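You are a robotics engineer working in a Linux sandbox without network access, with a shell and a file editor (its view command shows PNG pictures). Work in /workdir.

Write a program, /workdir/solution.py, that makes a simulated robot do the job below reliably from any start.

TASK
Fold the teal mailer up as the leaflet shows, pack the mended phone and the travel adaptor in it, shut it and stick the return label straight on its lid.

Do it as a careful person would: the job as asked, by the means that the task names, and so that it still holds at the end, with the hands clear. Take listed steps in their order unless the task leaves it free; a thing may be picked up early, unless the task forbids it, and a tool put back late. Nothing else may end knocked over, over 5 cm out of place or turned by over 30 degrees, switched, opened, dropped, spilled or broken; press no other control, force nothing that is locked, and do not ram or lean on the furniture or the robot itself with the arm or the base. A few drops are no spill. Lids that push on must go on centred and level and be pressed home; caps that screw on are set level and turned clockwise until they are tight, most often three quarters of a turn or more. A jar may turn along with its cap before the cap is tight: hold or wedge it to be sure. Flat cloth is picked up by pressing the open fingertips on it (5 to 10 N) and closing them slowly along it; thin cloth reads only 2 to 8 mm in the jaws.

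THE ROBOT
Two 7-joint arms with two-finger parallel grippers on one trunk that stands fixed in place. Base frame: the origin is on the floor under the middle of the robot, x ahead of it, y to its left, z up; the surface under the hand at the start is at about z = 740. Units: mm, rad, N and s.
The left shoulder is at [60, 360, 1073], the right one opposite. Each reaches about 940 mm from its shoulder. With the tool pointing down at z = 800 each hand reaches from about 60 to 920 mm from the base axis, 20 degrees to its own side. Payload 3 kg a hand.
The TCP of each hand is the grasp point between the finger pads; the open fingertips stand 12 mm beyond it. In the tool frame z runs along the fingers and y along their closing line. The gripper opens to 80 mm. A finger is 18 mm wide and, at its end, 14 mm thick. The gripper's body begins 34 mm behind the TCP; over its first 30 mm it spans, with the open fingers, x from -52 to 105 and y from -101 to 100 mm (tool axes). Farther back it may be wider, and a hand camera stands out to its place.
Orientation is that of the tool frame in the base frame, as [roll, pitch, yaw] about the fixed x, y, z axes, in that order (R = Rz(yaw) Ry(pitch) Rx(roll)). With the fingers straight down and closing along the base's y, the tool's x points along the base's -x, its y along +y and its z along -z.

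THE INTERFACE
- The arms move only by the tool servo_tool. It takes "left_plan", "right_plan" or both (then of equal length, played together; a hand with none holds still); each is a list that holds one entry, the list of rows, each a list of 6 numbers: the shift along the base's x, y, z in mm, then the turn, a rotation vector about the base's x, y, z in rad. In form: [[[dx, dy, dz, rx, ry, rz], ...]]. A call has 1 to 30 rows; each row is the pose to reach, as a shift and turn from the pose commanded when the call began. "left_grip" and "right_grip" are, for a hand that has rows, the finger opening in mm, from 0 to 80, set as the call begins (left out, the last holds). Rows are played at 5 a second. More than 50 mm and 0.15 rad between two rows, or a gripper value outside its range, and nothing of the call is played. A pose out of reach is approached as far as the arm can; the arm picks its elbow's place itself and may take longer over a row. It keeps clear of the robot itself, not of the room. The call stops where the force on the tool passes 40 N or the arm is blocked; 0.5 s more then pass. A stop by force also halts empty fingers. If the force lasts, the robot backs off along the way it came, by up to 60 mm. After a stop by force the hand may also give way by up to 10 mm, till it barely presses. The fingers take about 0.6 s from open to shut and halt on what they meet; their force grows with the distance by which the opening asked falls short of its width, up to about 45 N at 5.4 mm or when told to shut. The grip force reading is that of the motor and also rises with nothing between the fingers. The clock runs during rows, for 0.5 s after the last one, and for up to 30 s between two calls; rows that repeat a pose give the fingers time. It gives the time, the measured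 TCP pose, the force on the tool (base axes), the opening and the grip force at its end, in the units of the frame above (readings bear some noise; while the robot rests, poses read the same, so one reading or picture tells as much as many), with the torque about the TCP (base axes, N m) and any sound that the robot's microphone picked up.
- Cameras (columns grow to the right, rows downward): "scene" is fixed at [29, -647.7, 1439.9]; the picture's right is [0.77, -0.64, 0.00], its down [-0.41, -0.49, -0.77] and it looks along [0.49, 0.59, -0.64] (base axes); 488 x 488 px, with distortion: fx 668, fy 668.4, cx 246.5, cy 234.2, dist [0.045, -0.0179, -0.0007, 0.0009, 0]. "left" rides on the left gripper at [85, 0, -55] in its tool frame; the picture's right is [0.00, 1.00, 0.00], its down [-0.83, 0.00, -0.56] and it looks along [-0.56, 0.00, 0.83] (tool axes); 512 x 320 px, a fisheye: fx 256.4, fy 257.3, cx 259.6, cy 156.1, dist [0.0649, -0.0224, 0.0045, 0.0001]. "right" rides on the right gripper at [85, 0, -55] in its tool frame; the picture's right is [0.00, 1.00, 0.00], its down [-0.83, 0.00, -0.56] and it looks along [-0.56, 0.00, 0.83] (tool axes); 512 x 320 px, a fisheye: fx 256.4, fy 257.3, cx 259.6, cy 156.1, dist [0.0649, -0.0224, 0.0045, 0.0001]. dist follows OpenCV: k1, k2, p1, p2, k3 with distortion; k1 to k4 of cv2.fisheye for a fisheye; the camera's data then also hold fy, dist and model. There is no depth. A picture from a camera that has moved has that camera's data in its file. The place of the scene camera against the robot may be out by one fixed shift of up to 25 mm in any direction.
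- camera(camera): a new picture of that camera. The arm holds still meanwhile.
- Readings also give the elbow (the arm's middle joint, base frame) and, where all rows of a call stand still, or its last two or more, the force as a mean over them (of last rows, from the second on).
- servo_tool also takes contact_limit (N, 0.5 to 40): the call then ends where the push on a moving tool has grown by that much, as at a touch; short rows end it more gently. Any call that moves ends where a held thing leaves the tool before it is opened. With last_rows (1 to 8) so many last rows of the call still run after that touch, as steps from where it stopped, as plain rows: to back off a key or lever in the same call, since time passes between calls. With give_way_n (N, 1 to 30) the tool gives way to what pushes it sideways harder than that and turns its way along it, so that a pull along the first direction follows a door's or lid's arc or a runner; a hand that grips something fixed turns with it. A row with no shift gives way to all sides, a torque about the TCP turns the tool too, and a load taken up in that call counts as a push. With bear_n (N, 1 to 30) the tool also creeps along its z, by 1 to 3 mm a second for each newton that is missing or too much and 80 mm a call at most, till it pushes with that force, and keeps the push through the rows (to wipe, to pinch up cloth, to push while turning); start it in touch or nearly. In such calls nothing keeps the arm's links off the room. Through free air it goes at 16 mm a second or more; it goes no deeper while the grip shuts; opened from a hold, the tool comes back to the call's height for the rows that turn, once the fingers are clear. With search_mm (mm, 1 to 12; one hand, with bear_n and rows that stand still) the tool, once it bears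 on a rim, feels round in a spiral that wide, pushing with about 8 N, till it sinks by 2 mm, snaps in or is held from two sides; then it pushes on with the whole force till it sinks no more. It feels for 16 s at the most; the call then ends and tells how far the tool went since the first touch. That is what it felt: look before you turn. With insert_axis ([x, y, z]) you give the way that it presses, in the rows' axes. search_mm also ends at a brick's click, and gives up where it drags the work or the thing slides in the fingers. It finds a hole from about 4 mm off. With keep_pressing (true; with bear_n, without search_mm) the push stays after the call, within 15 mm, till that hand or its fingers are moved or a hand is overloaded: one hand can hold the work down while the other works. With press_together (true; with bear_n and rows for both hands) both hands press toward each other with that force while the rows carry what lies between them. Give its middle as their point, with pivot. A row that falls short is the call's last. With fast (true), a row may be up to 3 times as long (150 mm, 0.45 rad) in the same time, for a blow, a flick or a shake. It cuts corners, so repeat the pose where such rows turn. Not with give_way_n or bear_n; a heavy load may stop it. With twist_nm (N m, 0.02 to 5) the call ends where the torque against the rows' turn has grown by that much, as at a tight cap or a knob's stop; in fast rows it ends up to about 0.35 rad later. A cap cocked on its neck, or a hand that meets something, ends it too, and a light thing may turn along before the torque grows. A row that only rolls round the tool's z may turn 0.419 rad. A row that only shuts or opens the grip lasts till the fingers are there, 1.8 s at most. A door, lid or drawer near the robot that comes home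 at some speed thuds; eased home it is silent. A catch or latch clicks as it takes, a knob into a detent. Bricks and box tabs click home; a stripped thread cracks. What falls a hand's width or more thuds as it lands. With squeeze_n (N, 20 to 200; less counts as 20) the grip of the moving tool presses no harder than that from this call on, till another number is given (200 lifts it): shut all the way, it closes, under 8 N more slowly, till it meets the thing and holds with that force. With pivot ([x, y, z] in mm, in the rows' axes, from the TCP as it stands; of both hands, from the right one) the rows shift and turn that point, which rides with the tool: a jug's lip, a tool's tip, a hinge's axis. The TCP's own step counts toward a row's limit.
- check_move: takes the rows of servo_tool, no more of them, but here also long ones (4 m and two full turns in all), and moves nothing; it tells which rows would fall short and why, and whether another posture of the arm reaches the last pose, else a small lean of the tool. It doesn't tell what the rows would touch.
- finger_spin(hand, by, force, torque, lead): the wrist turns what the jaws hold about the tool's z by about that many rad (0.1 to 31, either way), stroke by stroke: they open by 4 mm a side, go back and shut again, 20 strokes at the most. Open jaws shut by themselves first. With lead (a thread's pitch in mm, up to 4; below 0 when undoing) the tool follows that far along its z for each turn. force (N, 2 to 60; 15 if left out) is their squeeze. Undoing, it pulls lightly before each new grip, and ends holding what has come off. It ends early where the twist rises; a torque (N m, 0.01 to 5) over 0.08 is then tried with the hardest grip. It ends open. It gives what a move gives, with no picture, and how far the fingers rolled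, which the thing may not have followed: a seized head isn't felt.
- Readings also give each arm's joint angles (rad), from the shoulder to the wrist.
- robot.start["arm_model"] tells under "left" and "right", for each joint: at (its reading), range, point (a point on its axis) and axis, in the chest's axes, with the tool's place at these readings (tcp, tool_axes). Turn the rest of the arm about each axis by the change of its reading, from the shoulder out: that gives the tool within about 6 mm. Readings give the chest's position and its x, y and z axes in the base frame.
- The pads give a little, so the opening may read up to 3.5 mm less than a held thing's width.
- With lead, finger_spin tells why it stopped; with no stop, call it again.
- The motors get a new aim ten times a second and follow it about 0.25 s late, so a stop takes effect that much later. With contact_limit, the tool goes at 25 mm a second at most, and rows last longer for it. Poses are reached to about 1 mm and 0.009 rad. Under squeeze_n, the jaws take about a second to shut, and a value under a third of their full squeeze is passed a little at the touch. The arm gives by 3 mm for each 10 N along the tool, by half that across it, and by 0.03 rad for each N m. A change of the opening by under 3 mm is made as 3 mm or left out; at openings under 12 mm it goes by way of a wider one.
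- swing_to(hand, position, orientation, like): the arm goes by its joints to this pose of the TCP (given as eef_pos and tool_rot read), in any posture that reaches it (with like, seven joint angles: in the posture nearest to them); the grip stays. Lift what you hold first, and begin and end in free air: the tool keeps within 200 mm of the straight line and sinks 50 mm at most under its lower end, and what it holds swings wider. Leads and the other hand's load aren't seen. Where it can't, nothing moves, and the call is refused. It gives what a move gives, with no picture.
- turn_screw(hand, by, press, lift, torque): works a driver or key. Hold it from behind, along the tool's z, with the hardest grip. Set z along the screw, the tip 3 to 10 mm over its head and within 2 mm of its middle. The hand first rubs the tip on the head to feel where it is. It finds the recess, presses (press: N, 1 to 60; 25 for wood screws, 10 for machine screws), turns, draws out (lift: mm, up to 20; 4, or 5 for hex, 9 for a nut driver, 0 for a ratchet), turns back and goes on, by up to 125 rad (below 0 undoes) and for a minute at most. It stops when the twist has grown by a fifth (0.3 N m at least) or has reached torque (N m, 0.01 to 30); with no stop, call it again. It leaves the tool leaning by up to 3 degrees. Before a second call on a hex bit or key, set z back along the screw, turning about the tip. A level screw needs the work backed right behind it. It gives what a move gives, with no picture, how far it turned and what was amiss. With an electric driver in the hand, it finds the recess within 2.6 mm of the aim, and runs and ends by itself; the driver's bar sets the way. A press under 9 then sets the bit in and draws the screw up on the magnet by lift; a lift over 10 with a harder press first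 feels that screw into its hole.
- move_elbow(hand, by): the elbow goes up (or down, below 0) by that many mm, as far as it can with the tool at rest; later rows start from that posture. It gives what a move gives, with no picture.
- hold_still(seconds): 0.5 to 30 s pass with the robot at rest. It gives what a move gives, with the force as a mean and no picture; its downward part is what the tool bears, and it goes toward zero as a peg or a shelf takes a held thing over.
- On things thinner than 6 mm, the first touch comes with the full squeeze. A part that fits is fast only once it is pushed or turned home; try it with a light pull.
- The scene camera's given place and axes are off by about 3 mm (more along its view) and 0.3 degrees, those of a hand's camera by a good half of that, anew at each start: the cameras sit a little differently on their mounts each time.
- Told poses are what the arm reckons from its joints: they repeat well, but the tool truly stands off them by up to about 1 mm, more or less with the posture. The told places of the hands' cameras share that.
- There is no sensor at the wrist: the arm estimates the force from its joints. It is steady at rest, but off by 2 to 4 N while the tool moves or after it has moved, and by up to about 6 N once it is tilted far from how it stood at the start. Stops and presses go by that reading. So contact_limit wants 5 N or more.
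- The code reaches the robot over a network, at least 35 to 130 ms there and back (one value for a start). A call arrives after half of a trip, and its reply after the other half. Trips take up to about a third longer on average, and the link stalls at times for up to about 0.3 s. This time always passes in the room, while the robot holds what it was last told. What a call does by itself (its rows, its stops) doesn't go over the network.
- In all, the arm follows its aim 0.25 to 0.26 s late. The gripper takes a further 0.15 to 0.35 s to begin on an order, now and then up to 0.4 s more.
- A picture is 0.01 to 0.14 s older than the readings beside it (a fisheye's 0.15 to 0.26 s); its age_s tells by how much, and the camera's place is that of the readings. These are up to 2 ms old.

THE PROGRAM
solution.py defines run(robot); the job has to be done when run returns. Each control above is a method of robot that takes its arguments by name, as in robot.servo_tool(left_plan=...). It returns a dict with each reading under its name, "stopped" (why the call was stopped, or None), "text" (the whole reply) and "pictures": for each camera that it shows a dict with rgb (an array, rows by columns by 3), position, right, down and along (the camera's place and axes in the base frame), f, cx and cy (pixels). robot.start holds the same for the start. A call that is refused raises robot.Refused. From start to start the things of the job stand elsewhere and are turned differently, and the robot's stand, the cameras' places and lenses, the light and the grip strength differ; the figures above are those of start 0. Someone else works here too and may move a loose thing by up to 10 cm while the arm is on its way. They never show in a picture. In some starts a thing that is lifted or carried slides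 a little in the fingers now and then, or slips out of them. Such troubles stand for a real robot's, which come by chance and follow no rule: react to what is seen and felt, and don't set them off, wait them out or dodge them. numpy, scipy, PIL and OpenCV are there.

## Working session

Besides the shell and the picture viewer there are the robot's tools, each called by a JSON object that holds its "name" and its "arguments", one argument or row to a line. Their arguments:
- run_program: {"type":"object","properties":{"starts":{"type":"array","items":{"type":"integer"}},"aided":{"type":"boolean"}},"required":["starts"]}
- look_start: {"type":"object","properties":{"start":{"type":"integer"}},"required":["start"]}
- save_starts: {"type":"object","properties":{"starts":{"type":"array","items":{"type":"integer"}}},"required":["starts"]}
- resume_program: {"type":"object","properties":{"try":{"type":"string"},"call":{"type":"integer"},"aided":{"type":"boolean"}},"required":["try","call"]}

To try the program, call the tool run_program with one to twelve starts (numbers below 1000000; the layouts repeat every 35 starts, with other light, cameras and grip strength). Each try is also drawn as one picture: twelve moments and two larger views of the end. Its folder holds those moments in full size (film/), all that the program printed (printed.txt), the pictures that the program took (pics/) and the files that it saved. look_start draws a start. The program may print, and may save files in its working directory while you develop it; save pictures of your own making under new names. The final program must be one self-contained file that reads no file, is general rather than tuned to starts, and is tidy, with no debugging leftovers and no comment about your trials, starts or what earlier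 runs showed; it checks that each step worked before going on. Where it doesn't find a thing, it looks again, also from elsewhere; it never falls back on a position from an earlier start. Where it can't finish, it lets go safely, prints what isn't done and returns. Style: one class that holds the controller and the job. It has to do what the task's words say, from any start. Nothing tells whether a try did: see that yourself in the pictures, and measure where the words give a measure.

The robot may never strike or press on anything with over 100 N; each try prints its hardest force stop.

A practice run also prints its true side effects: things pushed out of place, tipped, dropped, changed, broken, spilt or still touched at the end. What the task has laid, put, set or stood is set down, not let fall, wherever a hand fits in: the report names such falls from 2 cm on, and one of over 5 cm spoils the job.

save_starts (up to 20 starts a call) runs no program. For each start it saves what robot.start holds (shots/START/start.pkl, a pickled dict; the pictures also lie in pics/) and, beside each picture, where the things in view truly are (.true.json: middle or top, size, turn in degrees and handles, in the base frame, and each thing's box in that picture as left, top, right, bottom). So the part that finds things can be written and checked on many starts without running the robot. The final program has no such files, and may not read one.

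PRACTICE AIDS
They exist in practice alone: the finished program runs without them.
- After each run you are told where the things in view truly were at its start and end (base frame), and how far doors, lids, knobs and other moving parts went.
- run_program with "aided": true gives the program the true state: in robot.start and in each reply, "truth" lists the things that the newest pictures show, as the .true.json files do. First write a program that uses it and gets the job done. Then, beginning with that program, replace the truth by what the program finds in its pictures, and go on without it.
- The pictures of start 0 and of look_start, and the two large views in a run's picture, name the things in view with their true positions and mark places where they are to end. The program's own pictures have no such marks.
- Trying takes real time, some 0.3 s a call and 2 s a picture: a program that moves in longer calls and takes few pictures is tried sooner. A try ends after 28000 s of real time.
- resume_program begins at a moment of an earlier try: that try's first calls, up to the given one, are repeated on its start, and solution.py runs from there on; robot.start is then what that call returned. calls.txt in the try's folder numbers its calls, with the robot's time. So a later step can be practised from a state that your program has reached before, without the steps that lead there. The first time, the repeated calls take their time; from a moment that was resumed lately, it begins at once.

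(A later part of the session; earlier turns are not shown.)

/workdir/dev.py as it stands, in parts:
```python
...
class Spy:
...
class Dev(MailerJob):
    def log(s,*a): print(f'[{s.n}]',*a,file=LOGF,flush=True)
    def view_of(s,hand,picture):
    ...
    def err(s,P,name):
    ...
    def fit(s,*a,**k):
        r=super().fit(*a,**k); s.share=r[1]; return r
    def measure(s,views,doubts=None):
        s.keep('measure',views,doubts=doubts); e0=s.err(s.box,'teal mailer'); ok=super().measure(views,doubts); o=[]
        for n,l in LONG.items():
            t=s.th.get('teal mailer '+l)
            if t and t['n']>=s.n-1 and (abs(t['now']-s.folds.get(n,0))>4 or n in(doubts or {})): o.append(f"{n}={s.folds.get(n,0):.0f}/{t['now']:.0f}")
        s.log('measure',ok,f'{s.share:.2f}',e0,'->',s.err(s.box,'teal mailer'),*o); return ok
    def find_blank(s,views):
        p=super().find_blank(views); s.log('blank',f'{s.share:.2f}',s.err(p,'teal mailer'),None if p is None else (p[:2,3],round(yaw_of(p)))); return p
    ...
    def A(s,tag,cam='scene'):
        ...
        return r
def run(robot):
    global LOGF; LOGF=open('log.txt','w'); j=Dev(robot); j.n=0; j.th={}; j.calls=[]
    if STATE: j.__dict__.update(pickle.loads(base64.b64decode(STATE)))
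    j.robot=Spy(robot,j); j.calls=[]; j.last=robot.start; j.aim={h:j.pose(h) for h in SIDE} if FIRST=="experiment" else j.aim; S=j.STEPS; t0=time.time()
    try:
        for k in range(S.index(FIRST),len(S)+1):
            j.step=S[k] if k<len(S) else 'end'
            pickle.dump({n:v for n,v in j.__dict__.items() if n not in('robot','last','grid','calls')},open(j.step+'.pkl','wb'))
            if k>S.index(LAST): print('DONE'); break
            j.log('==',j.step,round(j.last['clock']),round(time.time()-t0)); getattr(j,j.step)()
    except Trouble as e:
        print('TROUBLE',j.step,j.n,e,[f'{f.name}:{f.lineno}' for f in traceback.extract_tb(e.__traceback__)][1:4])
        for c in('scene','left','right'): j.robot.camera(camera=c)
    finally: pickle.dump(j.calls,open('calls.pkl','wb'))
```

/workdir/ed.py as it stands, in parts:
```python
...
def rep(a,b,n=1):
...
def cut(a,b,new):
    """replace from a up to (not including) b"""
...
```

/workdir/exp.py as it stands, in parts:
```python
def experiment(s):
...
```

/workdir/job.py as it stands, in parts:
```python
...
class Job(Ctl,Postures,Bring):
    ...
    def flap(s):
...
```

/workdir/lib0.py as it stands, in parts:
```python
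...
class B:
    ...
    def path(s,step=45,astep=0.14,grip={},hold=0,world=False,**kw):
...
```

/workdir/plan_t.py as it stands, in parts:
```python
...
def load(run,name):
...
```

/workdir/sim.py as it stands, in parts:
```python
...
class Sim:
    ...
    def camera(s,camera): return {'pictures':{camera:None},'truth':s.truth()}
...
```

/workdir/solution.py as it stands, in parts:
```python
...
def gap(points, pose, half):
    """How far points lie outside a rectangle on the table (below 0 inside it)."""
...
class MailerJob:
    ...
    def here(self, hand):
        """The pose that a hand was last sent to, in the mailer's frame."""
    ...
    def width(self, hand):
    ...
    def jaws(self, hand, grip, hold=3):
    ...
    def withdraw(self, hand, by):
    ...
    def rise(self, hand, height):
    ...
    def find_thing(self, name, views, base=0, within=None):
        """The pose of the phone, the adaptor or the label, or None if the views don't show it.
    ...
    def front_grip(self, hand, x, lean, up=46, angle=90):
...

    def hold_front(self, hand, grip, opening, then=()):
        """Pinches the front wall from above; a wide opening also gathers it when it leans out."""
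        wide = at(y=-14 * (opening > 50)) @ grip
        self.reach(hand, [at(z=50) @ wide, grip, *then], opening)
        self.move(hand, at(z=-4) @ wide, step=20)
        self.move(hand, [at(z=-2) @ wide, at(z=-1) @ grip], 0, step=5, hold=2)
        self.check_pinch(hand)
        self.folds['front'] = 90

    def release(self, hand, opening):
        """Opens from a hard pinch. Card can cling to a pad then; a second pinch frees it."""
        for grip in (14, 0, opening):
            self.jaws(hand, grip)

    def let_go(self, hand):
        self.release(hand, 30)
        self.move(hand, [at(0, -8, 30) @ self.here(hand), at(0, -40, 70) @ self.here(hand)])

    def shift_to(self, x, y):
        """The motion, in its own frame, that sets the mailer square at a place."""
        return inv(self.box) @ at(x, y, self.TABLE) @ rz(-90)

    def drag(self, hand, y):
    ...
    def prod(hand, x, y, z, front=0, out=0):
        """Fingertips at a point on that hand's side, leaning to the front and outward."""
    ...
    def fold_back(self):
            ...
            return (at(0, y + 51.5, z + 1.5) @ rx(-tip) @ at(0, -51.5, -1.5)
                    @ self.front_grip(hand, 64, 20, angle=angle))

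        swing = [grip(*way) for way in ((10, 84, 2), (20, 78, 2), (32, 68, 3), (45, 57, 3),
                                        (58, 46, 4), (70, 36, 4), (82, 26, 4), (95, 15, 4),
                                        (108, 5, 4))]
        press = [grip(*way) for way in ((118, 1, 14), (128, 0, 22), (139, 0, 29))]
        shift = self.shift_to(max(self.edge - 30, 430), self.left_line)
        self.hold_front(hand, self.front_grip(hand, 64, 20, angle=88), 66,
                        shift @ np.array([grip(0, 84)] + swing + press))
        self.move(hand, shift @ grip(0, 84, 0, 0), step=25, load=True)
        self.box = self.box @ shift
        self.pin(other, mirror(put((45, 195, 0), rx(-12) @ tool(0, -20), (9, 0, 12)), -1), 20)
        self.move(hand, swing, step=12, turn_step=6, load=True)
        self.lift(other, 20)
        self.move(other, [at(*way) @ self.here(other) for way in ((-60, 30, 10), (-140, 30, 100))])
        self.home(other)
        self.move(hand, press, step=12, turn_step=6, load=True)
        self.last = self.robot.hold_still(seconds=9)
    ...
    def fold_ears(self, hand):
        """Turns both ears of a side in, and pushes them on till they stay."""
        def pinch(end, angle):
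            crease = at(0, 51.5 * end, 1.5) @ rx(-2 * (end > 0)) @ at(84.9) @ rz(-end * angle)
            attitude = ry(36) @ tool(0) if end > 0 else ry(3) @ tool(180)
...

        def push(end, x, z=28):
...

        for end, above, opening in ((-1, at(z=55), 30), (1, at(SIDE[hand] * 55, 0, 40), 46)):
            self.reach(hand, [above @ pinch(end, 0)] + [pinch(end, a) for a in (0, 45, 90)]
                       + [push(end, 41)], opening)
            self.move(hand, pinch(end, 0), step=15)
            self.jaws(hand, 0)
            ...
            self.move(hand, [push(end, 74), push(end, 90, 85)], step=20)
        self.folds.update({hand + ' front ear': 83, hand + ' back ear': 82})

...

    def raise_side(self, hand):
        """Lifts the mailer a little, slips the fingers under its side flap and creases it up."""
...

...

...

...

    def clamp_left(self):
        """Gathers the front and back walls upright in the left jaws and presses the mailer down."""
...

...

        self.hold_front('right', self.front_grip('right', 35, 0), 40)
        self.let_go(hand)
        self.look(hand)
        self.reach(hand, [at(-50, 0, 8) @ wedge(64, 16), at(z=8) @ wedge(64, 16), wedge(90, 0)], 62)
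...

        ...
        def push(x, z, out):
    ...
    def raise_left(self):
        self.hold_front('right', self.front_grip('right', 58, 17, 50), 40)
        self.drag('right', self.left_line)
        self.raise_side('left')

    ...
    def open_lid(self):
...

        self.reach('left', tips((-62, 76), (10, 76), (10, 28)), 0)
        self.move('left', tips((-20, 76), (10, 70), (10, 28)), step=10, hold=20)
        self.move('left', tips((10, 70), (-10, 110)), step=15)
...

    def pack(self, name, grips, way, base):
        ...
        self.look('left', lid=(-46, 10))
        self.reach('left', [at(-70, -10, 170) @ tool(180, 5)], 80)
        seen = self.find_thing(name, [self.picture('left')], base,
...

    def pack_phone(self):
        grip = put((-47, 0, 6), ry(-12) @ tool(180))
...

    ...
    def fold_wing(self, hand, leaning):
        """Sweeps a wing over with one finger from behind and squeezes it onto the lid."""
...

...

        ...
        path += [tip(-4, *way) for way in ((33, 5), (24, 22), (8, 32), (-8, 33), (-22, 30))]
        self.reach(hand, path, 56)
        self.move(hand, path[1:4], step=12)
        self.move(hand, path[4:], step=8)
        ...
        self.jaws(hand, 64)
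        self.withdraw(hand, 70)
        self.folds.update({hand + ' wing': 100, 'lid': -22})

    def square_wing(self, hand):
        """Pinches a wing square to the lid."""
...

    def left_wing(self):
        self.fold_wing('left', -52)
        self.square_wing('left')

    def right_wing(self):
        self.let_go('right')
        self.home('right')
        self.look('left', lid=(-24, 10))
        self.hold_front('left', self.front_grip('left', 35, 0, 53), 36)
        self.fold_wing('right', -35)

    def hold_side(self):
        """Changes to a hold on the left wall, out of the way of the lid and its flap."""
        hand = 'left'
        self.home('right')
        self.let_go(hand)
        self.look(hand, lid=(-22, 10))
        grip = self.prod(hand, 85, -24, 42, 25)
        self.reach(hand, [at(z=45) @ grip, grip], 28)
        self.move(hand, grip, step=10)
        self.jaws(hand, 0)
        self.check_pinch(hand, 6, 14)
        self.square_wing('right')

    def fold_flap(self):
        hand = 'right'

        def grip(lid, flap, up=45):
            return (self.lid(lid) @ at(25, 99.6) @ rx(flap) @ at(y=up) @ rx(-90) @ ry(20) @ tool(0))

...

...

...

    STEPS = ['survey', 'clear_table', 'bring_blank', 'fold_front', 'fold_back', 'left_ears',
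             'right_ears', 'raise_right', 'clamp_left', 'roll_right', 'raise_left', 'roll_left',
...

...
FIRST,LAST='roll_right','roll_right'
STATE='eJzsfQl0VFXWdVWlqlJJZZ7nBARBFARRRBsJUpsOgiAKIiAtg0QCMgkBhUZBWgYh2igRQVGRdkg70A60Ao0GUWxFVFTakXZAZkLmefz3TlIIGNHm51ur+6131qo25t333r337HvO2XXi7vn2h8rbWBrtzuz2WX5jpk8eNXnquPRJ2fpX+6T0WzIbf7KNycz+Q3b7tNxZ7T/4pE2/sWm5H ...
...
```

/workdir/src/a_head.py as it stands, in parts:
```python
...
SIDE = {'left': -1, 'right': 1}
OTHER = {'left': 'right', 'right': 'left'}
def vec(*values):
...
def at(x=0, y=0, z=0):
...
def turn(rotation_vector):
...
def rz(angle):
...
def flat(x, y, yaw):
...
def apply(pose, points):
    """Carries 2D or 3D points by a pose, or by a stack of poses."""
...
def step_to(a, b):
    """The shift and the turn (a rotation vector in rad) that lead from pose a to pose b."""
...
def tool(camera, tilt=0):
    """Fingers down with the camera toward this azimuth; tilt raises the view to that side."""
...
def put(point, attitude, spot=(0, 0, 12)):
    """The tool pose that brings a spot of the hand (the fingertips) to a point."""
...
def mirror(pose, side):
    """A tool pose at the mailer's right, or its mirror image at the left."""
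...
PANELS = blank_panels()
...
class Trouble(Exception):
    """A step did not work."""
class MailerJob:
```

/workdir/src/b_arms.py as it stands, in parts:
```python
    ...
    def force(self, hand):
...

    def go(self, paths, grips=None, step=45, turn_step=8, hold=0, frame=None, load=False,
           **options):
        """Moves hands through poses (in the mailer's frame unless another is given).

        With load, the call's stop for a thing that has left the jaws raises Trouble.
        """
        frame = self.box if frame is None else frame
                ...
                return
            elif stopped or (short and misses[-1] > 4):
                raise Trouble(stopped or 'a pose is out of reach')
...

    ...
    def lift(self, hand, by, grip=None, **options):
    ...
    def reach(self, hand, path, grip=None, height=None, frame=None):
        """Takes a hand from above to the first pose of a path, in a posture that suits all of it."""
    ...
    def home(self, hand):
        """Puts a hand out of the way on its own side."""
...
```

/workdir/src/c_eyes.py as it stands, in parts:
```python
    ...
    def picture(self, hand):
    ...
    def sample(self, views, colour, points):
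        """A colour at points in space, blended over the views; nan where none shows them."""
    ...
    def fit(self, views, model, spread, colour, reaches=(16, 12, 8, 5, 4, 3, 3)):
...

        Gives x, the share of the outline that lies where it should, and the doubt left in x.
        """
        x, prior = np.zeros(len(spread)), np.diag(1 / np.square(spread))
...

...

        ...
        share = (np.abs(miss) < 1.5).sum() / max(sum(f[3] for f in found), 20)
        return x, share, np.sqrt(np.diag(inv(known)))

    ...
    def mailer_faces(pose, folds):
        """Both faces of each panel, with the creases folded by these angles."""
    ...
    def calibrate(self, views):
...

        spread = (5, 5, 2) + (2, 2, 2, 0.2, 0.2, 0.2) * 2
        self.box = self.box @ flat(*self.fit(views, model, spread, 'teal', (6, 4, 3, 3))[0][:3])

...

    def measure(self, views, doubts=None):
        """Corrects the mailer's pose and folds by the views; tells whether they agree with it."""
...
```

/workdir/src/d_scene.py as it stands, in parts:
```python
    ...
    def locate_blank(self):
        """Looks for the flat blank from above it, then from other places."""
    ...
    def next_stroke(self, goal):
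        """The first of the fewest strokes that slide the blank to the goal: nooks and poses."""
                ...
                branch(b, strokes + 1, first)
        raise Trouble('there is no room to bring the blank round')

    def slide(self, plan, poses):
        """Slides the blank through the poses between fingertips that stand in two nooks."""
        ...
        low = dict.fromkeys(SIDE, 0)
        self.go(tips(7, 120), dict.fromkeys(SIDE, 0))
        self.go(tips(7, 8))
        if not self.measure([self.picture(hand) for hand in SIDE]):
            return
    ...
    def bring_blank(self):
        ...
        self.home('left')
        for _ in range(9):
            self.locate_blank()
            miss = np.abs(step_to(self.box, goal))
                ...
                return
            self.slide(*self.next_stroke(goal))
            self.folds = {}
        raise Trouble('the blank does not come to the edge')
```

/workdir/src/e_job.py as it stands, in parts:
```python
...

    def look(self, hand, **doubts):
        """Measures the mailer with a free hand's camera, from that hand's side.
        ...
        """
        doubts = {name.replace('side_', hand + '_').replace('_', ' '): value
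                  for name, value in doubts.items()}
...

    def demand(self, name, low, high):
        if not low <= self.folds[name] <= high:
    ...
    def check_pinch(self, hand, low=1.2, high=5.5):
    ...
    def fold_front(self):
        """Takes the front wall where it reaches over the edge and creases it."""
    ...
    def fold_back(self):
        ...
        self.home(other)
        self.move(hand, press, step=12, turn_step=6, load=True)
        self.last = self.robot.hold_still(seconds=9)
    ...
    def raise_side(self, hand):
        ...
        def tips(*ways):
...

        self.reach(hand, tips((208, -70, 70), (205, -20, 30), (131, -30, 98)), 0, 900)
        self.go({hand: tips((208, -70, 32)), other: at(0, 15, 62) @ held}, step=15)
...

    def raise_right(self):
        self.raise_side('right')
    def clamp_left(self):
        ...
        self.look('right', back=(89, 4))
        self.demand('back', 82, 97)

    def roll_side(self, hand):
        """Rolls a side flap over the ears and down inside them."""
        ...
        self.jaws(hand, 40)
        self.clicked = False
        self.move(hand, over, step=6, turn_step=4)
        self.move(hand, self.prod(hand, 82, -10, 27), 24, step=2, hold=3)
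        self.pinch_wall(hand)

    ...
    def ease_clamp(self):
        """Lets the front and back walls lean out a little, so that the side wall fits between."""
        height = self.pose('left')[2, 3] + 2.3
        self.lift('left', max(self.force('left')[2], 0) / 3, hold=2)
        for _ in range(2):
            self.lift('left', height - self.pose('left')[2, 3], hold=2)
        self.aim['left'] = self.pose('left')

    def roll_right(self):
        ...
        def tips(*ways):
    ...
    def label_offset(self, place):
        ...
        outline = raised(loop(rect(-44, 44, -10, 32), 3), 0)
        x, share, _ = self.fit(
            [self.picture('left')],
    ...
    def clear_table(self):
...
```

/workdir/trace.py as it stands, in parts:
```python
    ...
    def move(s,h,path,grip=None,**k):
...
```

View /workdir/v/m.png

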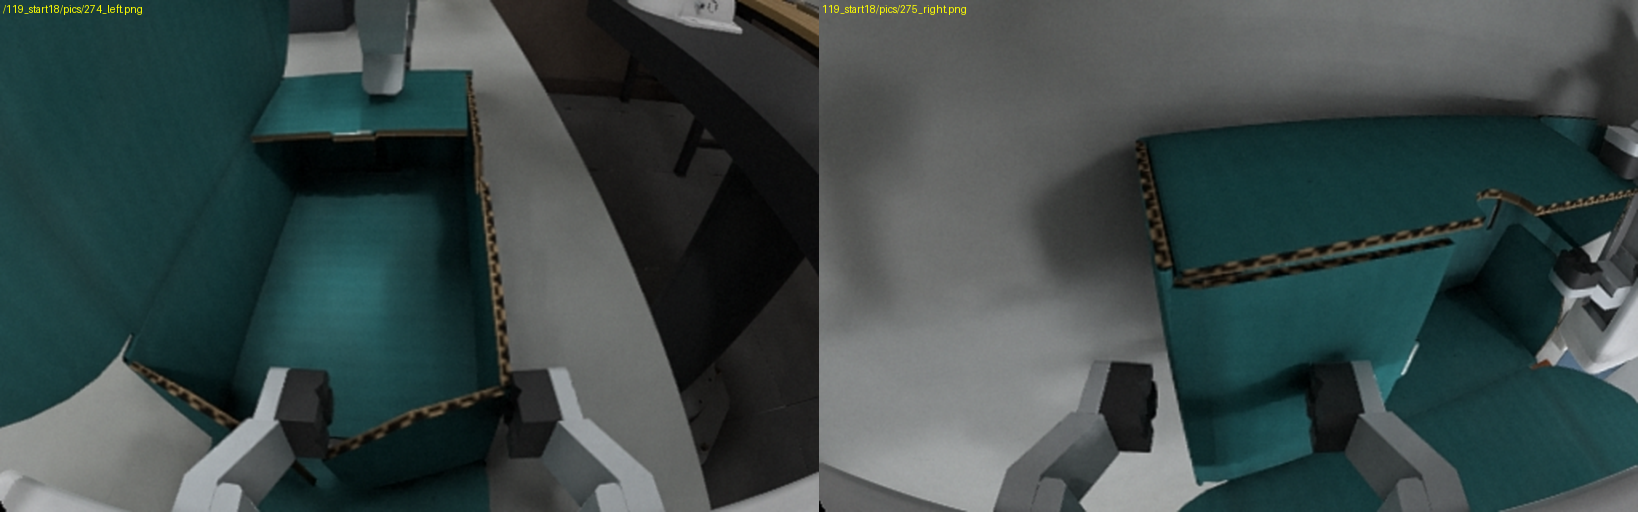

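```bash
cd /workdir && cat > ms.py <<'E'
import sys,glob,re,collections
T=collections.OrderedDict()
for d in sorted(sum([glob.glob(f'runs/{r}*') for r in sys.argv[1:]],[])):
    for l in open(d+'/log.txt'):
        if '==' in l: step=l.split()[2]; k=0
        m=re.search(r'measure \w+ (\S+) .*-> \((\S+) (\S+) (\S+)\)',l)
        if m and step!='bring_blank':
            k+=1; sh,x,y,a=map(float,m.groups()); T.setdefault(f'{step}{k}',[]).append(f"{d.split('start')[1]}:{x:.0f},{y:.0f}"+(f'/{sh}' if sh<.8 else ''))
for k,v in T.items(): print(k,*v)
E
python3 ms.py 119 118; grep -h calibrated runs/119*/log.txt | cut -c1-100
```

```text
roll_right1 2:1,-0 7:-0,1 8:-1,-2
raise_left1 2:6,-2/0.56 7:-0,1 8:0,-0/0.72
roll_left1 2:2,-1 7:1,1
open_lid1 2:2,1 7:1,1
pack_phone1 2:2,-0 7:1,1
pack_adaptor1 2:2,-0 7:2,1
right_wing1 2:2,-1 7:2,1
hold_side1 2:2,-2 7:1,1
shut_lid1 2:1,-0 7:-1,0
stick_label1 2:2,-1 7:1,0
fold_front1 17:0,-1 18:-4,-1 19:-16,39/0.06 23:-0,0 27:-0,-2 33:0,-0 4:-1,0 7:1,0 8:-0,-1
fold_back1 18:1,2 23:-0,1 27:-1,-0 33:0,0 4:-1,2 7:2,1 8:-0,1
right_ears1 18:-4,-0 23:-0,1 27:-0,-1 33:0,1 4:-1,1 7:-0,2 8:-1,0
raise_right1 18:-4,-1 23:-1,-0 27:-0,-1 33:1,1 4:-1,1 7:-0,1 8:-1,-1
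clamp_left1 18:1,3 23:-0,1 27:-1,-0 33:1,-0 4:-1,1 7:0,2 8:0,2
clamp_left2 18:-3,-1 23:-0,-0 27:-0,-2 33:1,-0 4:-1,0 7:2,0 8:-0,-1
fold_front2 19:-16,39/0.04
[18] calibrated 0.98 (-0.0 -0.9 0.3) [ 1.4  1.2 -2.2] [ 0.2  0.1 -0.7]
[18] calibrated 0.95 (-0.5 -0.0 0.1) [ 0.  -0.2 -0.4] [-0.2 -0.3  1. ]
[18] calibrated 0.98 (-0.0 0.4 0.2) [ 1.4  0.9 -0.4] [1.8 1.1 2.2]
[18] calibrated 0.93 (-0.6 -0.7 0.2) [ 0.6 -1.9 -1.6] [0.9 1.1 2.8]
[18] calibrated 0.88 (1.2 -0.6 -0.5) [-0.3 -1.7  0.5] [ 0.4  0.7 -0.4]
[18] calibrated 0.98 (-0.7 0.2 -0.1) [ 3.2 -1.1 -4.4] [ 1.4 -0.  -1.2]
[18] calibrated 0.98 (-0.5 0.3 -0.3) [ 0.6 -0.1 -1.1] [0.8 0.7 0.2]
[18] calibrated 0.98 (0.2 0.0 0.0) [ 0.2  0.7 -0.7] [-0.1  0.1  1.1]
[18] calibrated 0.98 (-0.8 -0.5 0.3) [-0.2  1.9 -0.7] [ 1.1 -0.1  2.3]
[18] calibrated 0.97 (-0.1 -0.7 -0.1) [0.8 0.3 1. ] [0.1 0.3 0.8]
[18] calibrated 0.97 (-0.3 0.1 -0.6) [1.2 1.  0.7] [ 1.1  0.4 -0.5]
[18] calibrated 0.95 (-0.4 0.4 0.4) [ 1.7  0.6 -0.1] [ 0.1 -0.   0.6]
```

```bash
cd /workdir && cat > cal_t.py <<'E'
import sys,glob,pickle,time,numpy as np,cv2
from multiprocessing import Pool
exec(''.join(open(f).read() for f in sorted(glob.glob('src/*.py'))))
np.set_printoptions(precision=1,suppress=True,linewidth=200)
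def job(d):
    j=MailerJob.__new__(MailerJob); j.__dict__.update(pickle.load(open(f'{d}/clear_table.pkl','rb'))); return j
def views(j,k):
    o=[]
    for hand,pic,last in k['views']: j.last=last; o.append(j.view_of(hand,pic))
    return o
def one(d):
    j=job(d); k=pickle.load(open(glob.glob(d+'/see_*_calibrate.pkl')[0],'rb')); V=views(j,k); out=[]
    ms=[m for m in (pickle.load(open(f,'rb')) for f in sorted(glob.glob(d+'/see_*_measure.pkl'))) if m['step']!='bring_blank'][:6]
    if not ms: return None
    for tr,ro,tz in ((.01,.001,.01),(2,.2,.01),(2,.2,3),(2,.5,.01),(1,.12,.01),(1,.12,2)):
        box=k['box']
        def model(x):
            for hand, part in zip(SIDE, x[4:].reshape(2, 6)): j.mount[hand] = at(*part[:3]) @ turn(part[3:])
            return j.mailer_faces(box @ flat(*x[:3])@at(z=x[3]), {})[::2]
        x=j.fit(V,model,(5,5,2,tz)+(tr,)*3+(ro,)*3+(tr,)*3+(ro,)*3,'teal',(6,4,3,3))[0]; E=[]
        for m in ms:
            j.box=at(z=x[3])@m['box']; j.folds=dict(m['folds']); ok=j.measure(views(j,m),m['doubts']); t=m['truth']['teal mailer']
            if ok: E.append((inv(at(*t['centre'][:2],740)@rz(t['yaw']))@j.box)[:2,3])
        out.append((np.abs(E).max() if E else 0,x[3]))
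    return d[5:],np.array(out)[:,0],np.array(out)[[2,5],1]
if __name__=='__main__':
    for r in Pool(4).map(one,glob.glob('runs/119*')):
        if r: print(*r)
E
nproc; time python3 cal_t.py
```

```text
2
119_start27 [1.7 2.2 2.2 2.2 2.2 2.2] [-0.4 -0.5]
119_start17 [1.6 1.  1.  1.1 0.6 0.7] [0.5 0.8]
119_start18 [4.  4.3 4.3 2.7 3.6 3.8] [0.6 0.5]
119_start23 [3.  1.3 1.3 1.4 1.2 1.2] [-2.4 -2.5]
119_start7 [1.5 1.6 1.7 1.7 1.6 1.9] [0.7 0.7]
119_start8 [1.8 1.8 1.8 1.9 1.6 1.6] [-0.  -0.1]
119_start4 [2.7 1.6 1.6 1.6 1.6 1.6] [0.5 0.7]
119_start19 [0. 0. 0. 0. 0. 0.] [0.1 0.2]
119_start33 [1.5 1.4 1.4 1.4 1.4 1.4] [0.1 0.1]
real	0m36.741s
user	1m7.257s
sys	0m0.885s
```

```bash
cd /workdir && cp -r src src_bak1 && python3 - <<'E'
from ed import *
rep("spread = (5, 5, 2) + (2, 2, 2, 0.2, 0.2, 0.2) * 2","spread = (5, 5, 2) + (1.5, 1.5, 1.5, 0.35, 0.35, 0.35) * 2")
# go: slack
rep("""hold=0, frame=None, load=False,
           **options):""","""hold=0, frame=None, load=False,
           slack=4, **options):""")
rep("""        With load, the call's stop for a thing that has left the jaws raises Trouble.
""","""        With load, the call's stop for a thing that has left the jaws raises Trouble; so does an
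        end more than slack short of the last pose.
""")
rep("(short and misses[-1] > 4)","(short and misses[-1] > slack)")
rep("self.move(hand, press, step=12, turn_step=6, load=True)","self.move(hand, press, step=12, turn_step=6, load=True, slack=35)")
# measure
cut("    def measure(self, views, doubts=None):",None,'''    def fit_mailer(self, views, pose, folds, changes):
        """The share of the outline found, and the pose and folds that fit the views best."""
        names = list(PANELS)[1:]
        guess = vec(*(folds.get(name, 0) for name in names))
        spread = [5, 5, 2] + [changes.get(name, (0, 3))[1] for name in names]
        x, share = self.fit(
            views, lambda x: self.mailer_faces(pose @ flat(*x[:3]), dict(zip(names, guess + x[3:]))),
            spread, 'teal')
        return share, pose @ flat(*x[:3]), dict(zip(names, guess + x[3:]))

    def search_mailer(self, views, folds):
        """The pose, all round the one last known, at which the mailer covers the most teal."""
        points = np.vstack(self.mailer_faces(np.eye(4), folds)[::2])[::6]
        shifts = np.array([at(x, y) for x, y in product(range(-120, 121, 10), repeat=2)])
        best = (-np.inf, None)
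        for yaw in range(-32, 33, 8):
            poses = self.box @ shifts @ rz(yaw)
            teal = self.sample(views, 'teal', apply(poses, points).reshape(-1, 3))
            score = np.nan_to_num(np.clip(teal / 0.1 - 1.3, -1, 1)).reshape(len(poses), -1).sum(1)
            if score.max() > best[0]:
                best = score.max(), poses[score.argmax()]
        return best[1]

    def measure(self, views, changes):
        """Corrects the mailer's pose and folds by the views; tells whether it was where it should be.

        changes gives a likely angle and a doubt for each fold that has just been worked on.
        """
        hoped = {**self.folds, **{name: angle for name, (angle, _) in changes.items()}}
        fits = [self.fit_mailer(views, self.box, hoped, changes)]
        if hoped != self.folds:
            fits.append(self.fit_mailer(views, self.box, self.folds, changes))
        if max(fit[0] for fit in fits) < 0.65:
            fits.append(self.fit_mailer(views, self.search_mailer(views, hoped), hoped, changes))
        share, pose, folds = max(fits, key=lambda fit: fit[0])
        if share < 0.5:
            return False
        shift = norm(step_to(self.box, pose)[:3])
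        self.box, self.folds = pose, folds
        return shift < 20
''')
rep("""        Gives x, the share of the outline that lies where it should, and the doubt left in x.
""","""        Gives x and the share of the outline that lies where it should.
""")
rep("        return x, share, np.sqrt(np.diag(inv(known)))","        return x, share")
rep("x, share, _ = self.fit(","x, share = self.fit(",3)
rep("if not self.measure([self.picture(hand) for hand in SIDE]):","if not self.measure([self.picture(hand) for hand in SIDE], {}):")
cut("        doubts = {name.replace(","    def demand(",'''        changes = {name.replace('side_', hand + '_').replace('_', ' '): value
                   for name, value in changes.items()}
        for place in (at(115, 15, 240), at(130, 50, 280), at(100, -10, 260)):
            self.reach(hand, [mirror(place @ tool(0, 8), SIDE[hand])], 80)
            if self.measure([self.picture(hand)], changes):
                return
        raise Trouble('the mailer does not look as it should')

''')
rep("def look(self, hand, **doubts):","def look(self, hand, **changes):")
# sliding
rep("""        raise Trouble('there is no room to bring the blank round')
""","""        return None

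    def tug(self):
        \"\"\"Drags the blank toward the open part of the table, under open fingertips.\"\"\"
        middle = apply(self.box, vec(0, 42, 0))
        way = self.turn_spot - middle[:2]
        way *= min(1, 120 / norm(way))
        hand = 'left' if middle[1] > 0 else 'right'
        grip, world = put(middle, tool(180 + 20 * SIDE[hand])), np.eye(4)
        self.home(OTHER[hand])
        self.reach(hand, [at(z=10) @ grip, at(*way) @ grip], 80, frame=world)
        self.move(hand, at(z=3) @ grip, step=2, frame=world)
        self.move(hand, self.aim[hand], hold=6, bear_n=10, frame=world)
        self.move(hand, at(*way) @ self.aim[hand], step=12, bear_n=10, frame=world)
        self.box = at(*way) @ self.box
""")
rep("""        self.go(tips(7, 120), dict.fromkeys(SIDE, 0))
""","""        for hand, tip in tips(1, 1).items():
            self.reach(hand, [self.box @ tips(7, 120)[hand], *poses[::2] @ tip], 0, frame=np.eye(4))
""")
rep("""            self.slide(*self.next_stroke(goal))
            self.folds = {}
""","""            stroke = self.next_stroke(goal)
            with suppress(Trouble):
                self.slide(*stroke) if stroke else self.tug()
            self.folds = {}
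""")
rep("        for _ in range(9):\n            self.locate_blank()","        for _ in range(12):\n            self.locate_blank()")
# raise_side
cut("        self.reach(hand, tips((208, -70, 70)","    def raise_right(",'''        for _ in range(3):
            self.reach(hand, tips((194, -70, 70), (191, -20, 30), (125, -30, 94)), 0, 900)
            self.go({hand: tips((194, -70, 32)), other: at(0, 15, 62) @ held}, step=15)
            self.move(hand, tips((194, -15, 30), (192, -15, 38)), step=15)
            self.go({hand: tips((190, -30, 42)), other: held}, step=15)
            self.move(hand, tips((183, -30, 52), (168, -30, 68), (148, -30, 84), (125, -30, 94),
                                 (104, -30, 96)), step=15, hold=20)
            self.move(hand, tips((131, -30, 96), (165, -30, 80), (175, -85, 80), (175, -85, 150)),
                      step=25)
            self.check_pinch(other)
            self.look(hand, side_outer=(45, 10), side_top=(0, 8))
            if self.folds[hand + ' outer'] > 25:
                break
        self.demand(hand + ' outer', 25, 80)

''')
# curl
rep("""        self.move(hand, over, step=6, turn_step=4)
""","""        self.move(hand, over[:-1], step=6, turn_step=4, contact_limit=16)
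        if self.last['stopped']:
            self.move(hand, over[1], step=6, turn_step=4)
            if hand == 'right':
                self.ease_clamp()
            self.move(hand, over[2:-1], step=6, turn_step=4)
        self.move(hand, over[-1], step=6, turn_step=4)
""")
rep("""        height = self.pose('left')[2, 3] + 2.3
        self.lift('left', max(self.force('left')[2], 0) / 3, hold=2)
        for _ in range(2):
            self.lift('left', height - self.pose('left')[2, 3], hold=2)
        self.aim['left'] = self.pose('left')
""","""        height = self.clamp_height + 2.3
        if self.pose('left')[2, 3] < height - 1:
            self.lift('left', max(self.force('left')[2], 0) / 3, hold=2)
            for _ in range(2):
                self.lift('left', height - self.pose('left')[2, 3], hold=2)
            self.aim['left'] = self.pose('left')
""")
rep("""        self.demand('back', 82, 97)
""","""        self.demand('back', 82, 97)
        self.clamp_height = self.pose('left')[2, 3]
""")
rep("        self.clicked = False\n\n    # ---","        self.clicked = False\n        self.clamp_height = None\n\n    # ---")
# dev
rep("def measure(s,views,doubts=None):","def measure(s,views,doubts):")
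rep("""    def find_blank(s,views):""","""    def fit_mailer(s,*a):
        r=super().fit_mailer(*a); s.shares=getattr(s,'shares',[])+[round(float(r[0]),2)]; return r
    def find_blank(s,views):""")
rep("s.log('measure',ok,f'{s.share:.2f}',e0,'->',s.err(s.box,'teal mailer'),*o); return ok","s.log('measure',ok,f'{max(s.shares):.2f}',s.shares[1:],e0,'->',s.err(s.box,'teal mailer'),*o); s.shares=[]; return ok")
E
cat > ms_t.py <<'E'
from cal_t import *
for f,ch in (('119_start19/see_122',{'front':(56,12)}),('119_start8/see_314',{'left outer':(45,10),'left top':(0,8)}),('118_start2/see_282',{'left outer':(45,10),'left top':(0,8)}),('119_start7/see_295',{'left outer':(45,10),'left top':(0,8)})):
    d='runs/'+f.split('/')[0]; m=pickle.load(open(f'runs/{f}_measure.pkl','rb')); j=MailerJob.__new__(MailerJob); j.__dict__.update(pickle.load(open(glob.glob(d+'/r*.pkl' if '19/' not in f else d+'/fold_front.pkl')[0],'rb')))
    j.box=m['box']; j.folds={k:v for k,v in m['folds'].items() if k not in ch}; t0=time.time(); V=views(j,m)
    fm=j.fit_mailer; sh=[]
    def spy(*a): r=fm(*a); sh.append(round(float(r[0]),2)); return r
    j.fit_mailer=spy
    ok=j.measure(V,ch); t=m['truth']['teal mailer']
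    print(f,ok,sh,(inv(at(*t['centre'][:2],740)@rz(t['yaw']))@j.box)[:2,3],t['centre'][2],{k:round(j.folds[k]) for k in ch},round(time.time()-t0,1))
E
python3 ms_t.py
```

```text
119_start19/see_122 False [0.06, 0.04, 0.98] [-2. -1.] 742.0 {'front': 53} 1.0
119_start8/see_314 True [0.72, 0.68] [ 0.2 -0.2] 742.0 {'left outer': 31, 'left top': -3} 0.3
118_start2/see_282 True [0.58, 0.24, 0.15] [ 7.3 -1.9] 747.0 {'left outer': 52, 'left top': -4} 0.9
119_start7/see_295 True [0.89, 0.53] [-0.1  1.1] 742.0 {'left outer': 47, 'left top': 1} 0.3
```

```bash
cd /workdir && cat > hy_t.py <<'E'
from cal_t import *
T={'right_ears':[('right front ear',83),('right back ear',82)],'raise_right':[('right front ear',0),('right back ear',0)],'pack_adaptor':[('left wing',90)],'right_wing':[('left wing',0)],'hold_side':[('right wing',0)],'shut_lid':[('flap',0),('flap',60)]}
R={}
for d in glob.glob('runs/119*')+['runs/118_start2']:
    for f in sorted(glob.glob(d+'/see_*_measure.pkl')):
        m=pickle.load(open(f,'rb'))
        if m['step'] in T:
            j=MailerJob.__new__(MailerJob); j.__dict__.update(pickle.load(open(f"{d}/{m['step']}.pkl",'rb'))); V=views(j,m); ch={k:(0,v) for k,v in (m['doubts'] or {}).items()}
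            for n,a in T[m['step']]:
                c={**ch,n:(0,8)}; r=j.fit_mailer(V,m['box'],m['folds'],c); w=j.fit_mailer(V,m['box'],{**m['folds'],n:a},c)
                R.setdefault((m['step'],n,a),[]).append('%.2f(%d)'%(r[0]-w[0],r[2][n]))
for k,v in R.items(): print(*k,*v)
E
python3 hy_t.py
```

```text
right_ears right front ear 83 0.07(1) 0.09(1) 0.08(1) 0.09(1) 0.09(0) 0.08(0) 0.07(1)
right_ears right back ear 82 0.10(1) 0.11(1) 0.10(1) 0.09(1) 0.11(1) 0.10(1) 0.10(0)
raise_right right front ear 0 0.02(83) 0.03(83) 0.03(82) 0.04(82) 0.01(82) -0.03(83) 0.03(83)
raise_right right back ear 0 0.04(82) 0.05(82) 0.06(82) 0.07(82) 0.04(82) 0.04(82) 0.09(82)
pack_adaptor left wing 90 0.06(-5) 0.07(-6)
right_wing left wing 0 0.12(90) 0.16(90)
hold_side right wing 0 0.15(102) 0.08(99)
shut_lid flap 0 0.21(88) 0.13(88)
shut_lid flap 60 0.00(88) -0.00(88)
```

```bash
cd /workdir && python3 - <<'E'
from ed import *
cut("        fits = [self.fit_mailer(views, self.box, hoped, changes)]","        if share < 0.5:\n            return False",'''        undone = [{**hoped, name: self.folds.get(name, 0)} for name in changes] + [self.folds]
        fits = [self.fit_mailer(views, self.box, folds, changes)
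                for folds in [hoped] + [folds for folds in undone if folds != hoped]]
        if max(fit[0] for fit in fits) < 0.65:
            fits.append(self.fit_mailer(views, self.search_mailer(views, hoped), hoped, changes))
        share, pose, folds = max(fits, key=lambda fit: fit[0] + 0.04 * (fit is fits[0]))
''')
rep("        self.clamp_height = None\n","        self.clamp_height = None\n        self.holder = None\n")
cut("    def hold_front(self, hand, grip, opening, then=()):","    def release(",'''    def hold_front(self, hand, x=58, lean=17, up=46, then=()):
        """Sees to it that this hand, and it alone, pinches the front wall from above."""
        if self.holder == hand:
            return
        leaning = self.folds['front'] < 78
        grip = self.front_grip(hand, x, lean, up, 90 - 2 * leaning)
        wide = at(y=-14 * leaning) @ grip
        self.reach(hand, [at(z=50) @ wide, grip, *then], 66 if leaning else 38)
        self.move(hand, at(z=-4) @ wide, step=20)
        self.move(hand, [at(z=-2) @ wide, at(z=-1) @ grip], 0, step=5, hold=2)
        self.check_pinch(hand)
        self.let_go(OTHER[hand])
        self.holder, self.folds['front'] = hand, 90

''')
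cut("    def let_go(self, hand):","    def shift_to(",'''    def let_go(self, hand):
        if self.holder == hand:
            self.holder = None
            self.release(hand, 30)
            self.move(hand, [at(0, -8, 30) @ self.here(hand), at(0, -40, 70) @ self.here(hand)])

''')
rep("""        self.hold_front(hand, self.front_grip(hand, 64, 20, angle=88), 66,
                        shift @ np.array([grip(0, 84)] + swing + press))
""","""        self.hold_front(hand, 64, 20, then=shift @ np.array([grip(0, 84)] + swing + press))
""")
rep("""            self.reach(hand, [above @ pinch(end, 0)] + [pinch(end, a) for a in (0, 45, 90)]
                       + [push(end, 41)], opening)
""","""            if self.folds[hand + (' back ear' if end > 0 else ' front ear')] > 55:
                continue
            self.reach(hand, [above @ pinch(end, 0)] + [pinch(end, a) for a in (0, 45, 90)]
                       + [push(end, 41)], opening)
""")
cut("        self.folds.update({hand + ' front ear': 83","    def raise_side(",'''        self.look(hand, side_front_ear=(83, 5), side_back_ear=(82, 5))
        self.demand(hand + ' front ear', 55, 110)
        self.demand(hand + ' back ear', 55, 110)

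    def left_ears(self):
        self.hold_front('right', 64, 20)
        self.fold_ears('left')

    def right_ears(self):
        self.hold_front('left')
        self.rise('right', 950)
        self.drag('left', self.right_line)
        self.look('right')
        self.fold_ears('right')

''')
cut("        for _ in range(3):\n            self.reach(hand, tips((194","    def clamp_left(",'''        if self.folds[hand + ' outer'] > 25:
            return
        self.reach(hand, tips((194, -70, 70), (191, -20, 30), (125, -30, 94)), 0, 900)
        self.go({hand: tips((194, -70, 32)), other: at(0, 15, 62) @ held}, step=15)
        self.move(hand, tips((194, -15, 30), (192, -15, 38)), step=15)
        self.go({hand: tips((190, -30, 42)), other: held}, step=15)
        self.move(hand, tips((183, -30, 52), (168, -30, 68), (148, -30, 84), (125, -30, 94),
                             (104, -30, 96)), step=15, hold=20)
        self.move(hand, tips((131, -30, 96), (165, -30, 80), (175, -85, 80), (175, -85, 150)),
                  step=25)
        self.jaws(other, 8)
        self.jaws(other, 0)
        self.check_pinch(other)
        self.look(hand, side_outer=(45, 10), side_top=(0, 8))
        self.demand(hand + ' outer', 25, 80)

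    def raise_right(self):
        self.hold_front('left')
        self.raise_side('right')

''')
rep("""        self.hold_front('right', self.front_grip('right', 35, 0), 40)
        self.let_go(hand)
""","""        self.hold_front('right', 35, 0)
""")
rep("""        self.hold_front('right', self.front_grip('right', 58, 17, 50), 40)
        self.drag('right', self.left_line)
""","""        self.hold_front('right', up=50)
        self.drag('right', self.left_line)
""")
rep("""        self.reach('left', tips((-62, 76), (10, 76), (10, 28)), 0)
""","""        self.hold_front('right', up=50)
        self.reach('left', tips((-62, 76), (10, 76), (10, 28)), 0)
""")
cut("        self.reach('left', [at(-70, -10, 170) @ tool(180, 5)], 80)","    def pack_phone(",'''        for place in (at(-70, -10, 170), at(-40, -20, 190), at(-90, -25, 160)):
            self.reach('left', [place @ tool(180, 5)], 80)
            seen = self.find_thing(name, [self.picture('left')], base,
                                   gap(self.grid, self.box, vec(80, 50)) < 0)
            if seen is not None:
                self.things[name] = seen
                return
        raise Trouble(f'the {name} is not to be seen in the box')

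''')
rep("""        self.reach(hand, path, 56)
""","""        if self.folds[hand + ' wing'] > 55:
            return
        self.reach(hand, path, 56)
""")
rep("""        self.withdraw(hand, 70)
        self.folds.update({hand + ' wing': 100, 'lid': -22})
""","""        self.withdraw(hand, 70)
        self.look(hand, side_wing=(100, 8), lid=(-22, 10))
        self.demand(hand + ' wing', 55, 130)
""")
cut("    def left_wing(self):","    def fold_flap(",'''    def left_wing(self):
        self.hold_front('right', up=50)
        self.fold_wing('left', -52)
        self.square_wing('left')

    def right_wing(self):
        if self.holder != 'left':
            self.let_go('right')
            self.home('right')
            self.look('left', lid=(-24, 10))
            self.hold_front('left', 35, 0, 53)
        self.fold_wing('right', -35)

    def hold_side(self):
        """Changes to a hold on the left wall, out of the way of the lid and its flap."""
        hand = 'left'
        self.let_go('right')
        self.home('right')
        self.let_go(hand)
        self.look(hand, lid=(-22, 10))
        grip = self.prod(hand, 85, -24, 42, 25)
        self.reach(hand, [at(z=45) @ grip, grip], 28)
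        self.move(hand, grip, step=10)
        self.jaws(hand, 0)
        self.check_pinch(hand, 6, 14)
        self.square_wing('right')

''')
cut("    STEPS = [",None,'''    # ---------------------------------------------------------------- the whole job

    def clear_hand(self, hand):
        """Sets down what a hand carries, opens it and takes it up and away."""
        with suppress(Trouble, self.robot.Refused):
            if self.width(hand) > 35 and self.last[hand + '_grasp_force'] > 15:
                self.lift(hand, self.TABLE + 12 - self.aim[hand][2, 3], contact_limit=8)
        with suppress(Trouble, self.robot.Refused):
            self.jaws(hand, min(self.width(hand) + 16, 80))
        with suppress(Trouble, self.robot.Refused):
            if self.aim[hand][2, 3] < 900:
                self.withdraw(hand, 40)
            self.rise(hand, self.travel_height)

    def recover(self):
        """Frees the hands, but for a sound hold on the front wall, and finds the mailer anew."""
        if self.holder and not 1.2 < self.width(self.holder) < 5.5:
            self.holder = None
        for hand in SIDE:
            if hand != self.holder:
                self.clear_hand(hand)
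        if self.folds.get('front', 0) > 30:
            if not self.holder:
                self.home('right')
            loose = self.folds['right inner'] < 70 and not self.holder
            doubts = {name: (angle, 8) for name, angle in self.folds.items()}
            self.look(OTHER[self.holder or 'right'],
                      **{**doubts, **({'front': (60, 12), 'back': (69, 12)} if loose else {})})

    def stages(self):
        return {
            'find the things': [self.survey],
            'make room on the table': [self.clear_table],
            'fold the front wall': [self.bring_blank, self.fold_front],
            'fold the back wall': [self.fold_back],
            'turn in the left ears': [self.left_ears],
            'turn in the right ears': [self.right_ears],
            'lock the right wall': [self.raise_right, self.clamp_left, self.roll_right],
            'lock the left wall': [self.raise_left, self.roll_left],
            'open the lid wide': [self.open_lid],
            'pack the phone': [self.pack_phone],
            'pack the adaptor': [self.pack_adaptor],
            'fold the left wing': [self.left_wing],
            'fold the right wing': [self.right_wing],
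            'shut the lid': [self.hold_side, self.fold_flap, self.shut_lid],
            'stick the label on': [self.take_label, self.stick_label]}

    def attempt(self, name, steps):
        """Does a stage, with up to three goes; tells whether it worked."""
        for go in range(3):
            try:
                if go:
                    self.recover()
                for step in steps:
                    step()
                return True
            except (Trouble, self.robot.Refused) as trouble:
                print(f'Trouble while trying to {name}: {trouble}')
        return False

    def work(self):
        stages = self.stages()
        for number, (name, steps) in enumerate(stages.items()):
            if not self.attempt(name, steps):
                for hand in SIDE:
                    self.clear_hand(hand)
                print('Not done:', ', '.join(list(stages)[number:]))
                return
        print('The mailer is folded, packed, shut and labelled.')


def run(robot):
    MailerJob(robot).work()
''')
s=open('dev.py').read(); i=s.index('def run(robot):')
s=s[:i]+'''    def stages(s):
        S=super().stages(); names=[f.__name__ for v in S.values() for f in v]; s.began=False
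        if FIRST=='experiment': return {'experiment':[lambda: experiment(s)]}
        def wrapped(f):
            def g():
                n=f.__name__
                if not s.began and n!=FIRST: return
                s.began=True; s.step=n; s.save(n)
                s.log('==',n,round(s.last['clock']),round(time.time()-T0))
                try: f()
                except Trouble as e:
                    s.log('TROUBLE',e,[f'{f.name}:{f.lineno}' for f in traceback.extract_tb(e.__traceback__)][1:4])
                    for c in('scene','left','right'): s.robot.camera(camera=c)
                    s.A('state'); raise
            return g
        keep=names[names.index(FIRST):names.index(LAST)+1]
        return {k:[wrapped(f) for f in v] for k,v in S.items() if any(f.__name__ in keep for f in v)}
    def recover(s):
        s.save('recover'); s.log('recover'); super().recover()
    def save(s,n):
        while os.path.exists(n+'.pkl'): n+='_'
        pickle.dump({n:v for n,v in s.__dict__.items() if n not in('robot','last','grid','calls','began')},open(n+'.pkl','wb'))
def run(robot):
    global LOGF,T0; LOGF=open('log.txt','w'); j=Dev(robot); j.n=0; j.th={}; j.step='start'; T0=time.time()
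    if STATE: j.__dict__.update(pickle.loads(base64.b64decode(STATE)))
    j.robot=Spy(robot,j); j.calls=[]; j.last=robot.start; j.aim={h:j.pose(h) for h in SIDE} if FIRST=="experiment" else j.aim
    try: j.work(); j.save('end')
    finally: pickle.dump(j.calls,open('calls.pkl','wb'))
'''
open('dev.py','w').write(s)
E
python3 mk2.py survey stick_label && python3 -c "import solution" && python3 -m pyflakes solution.py 2>&1 | head
```

```text
python3.13: No module named pyflakes
```

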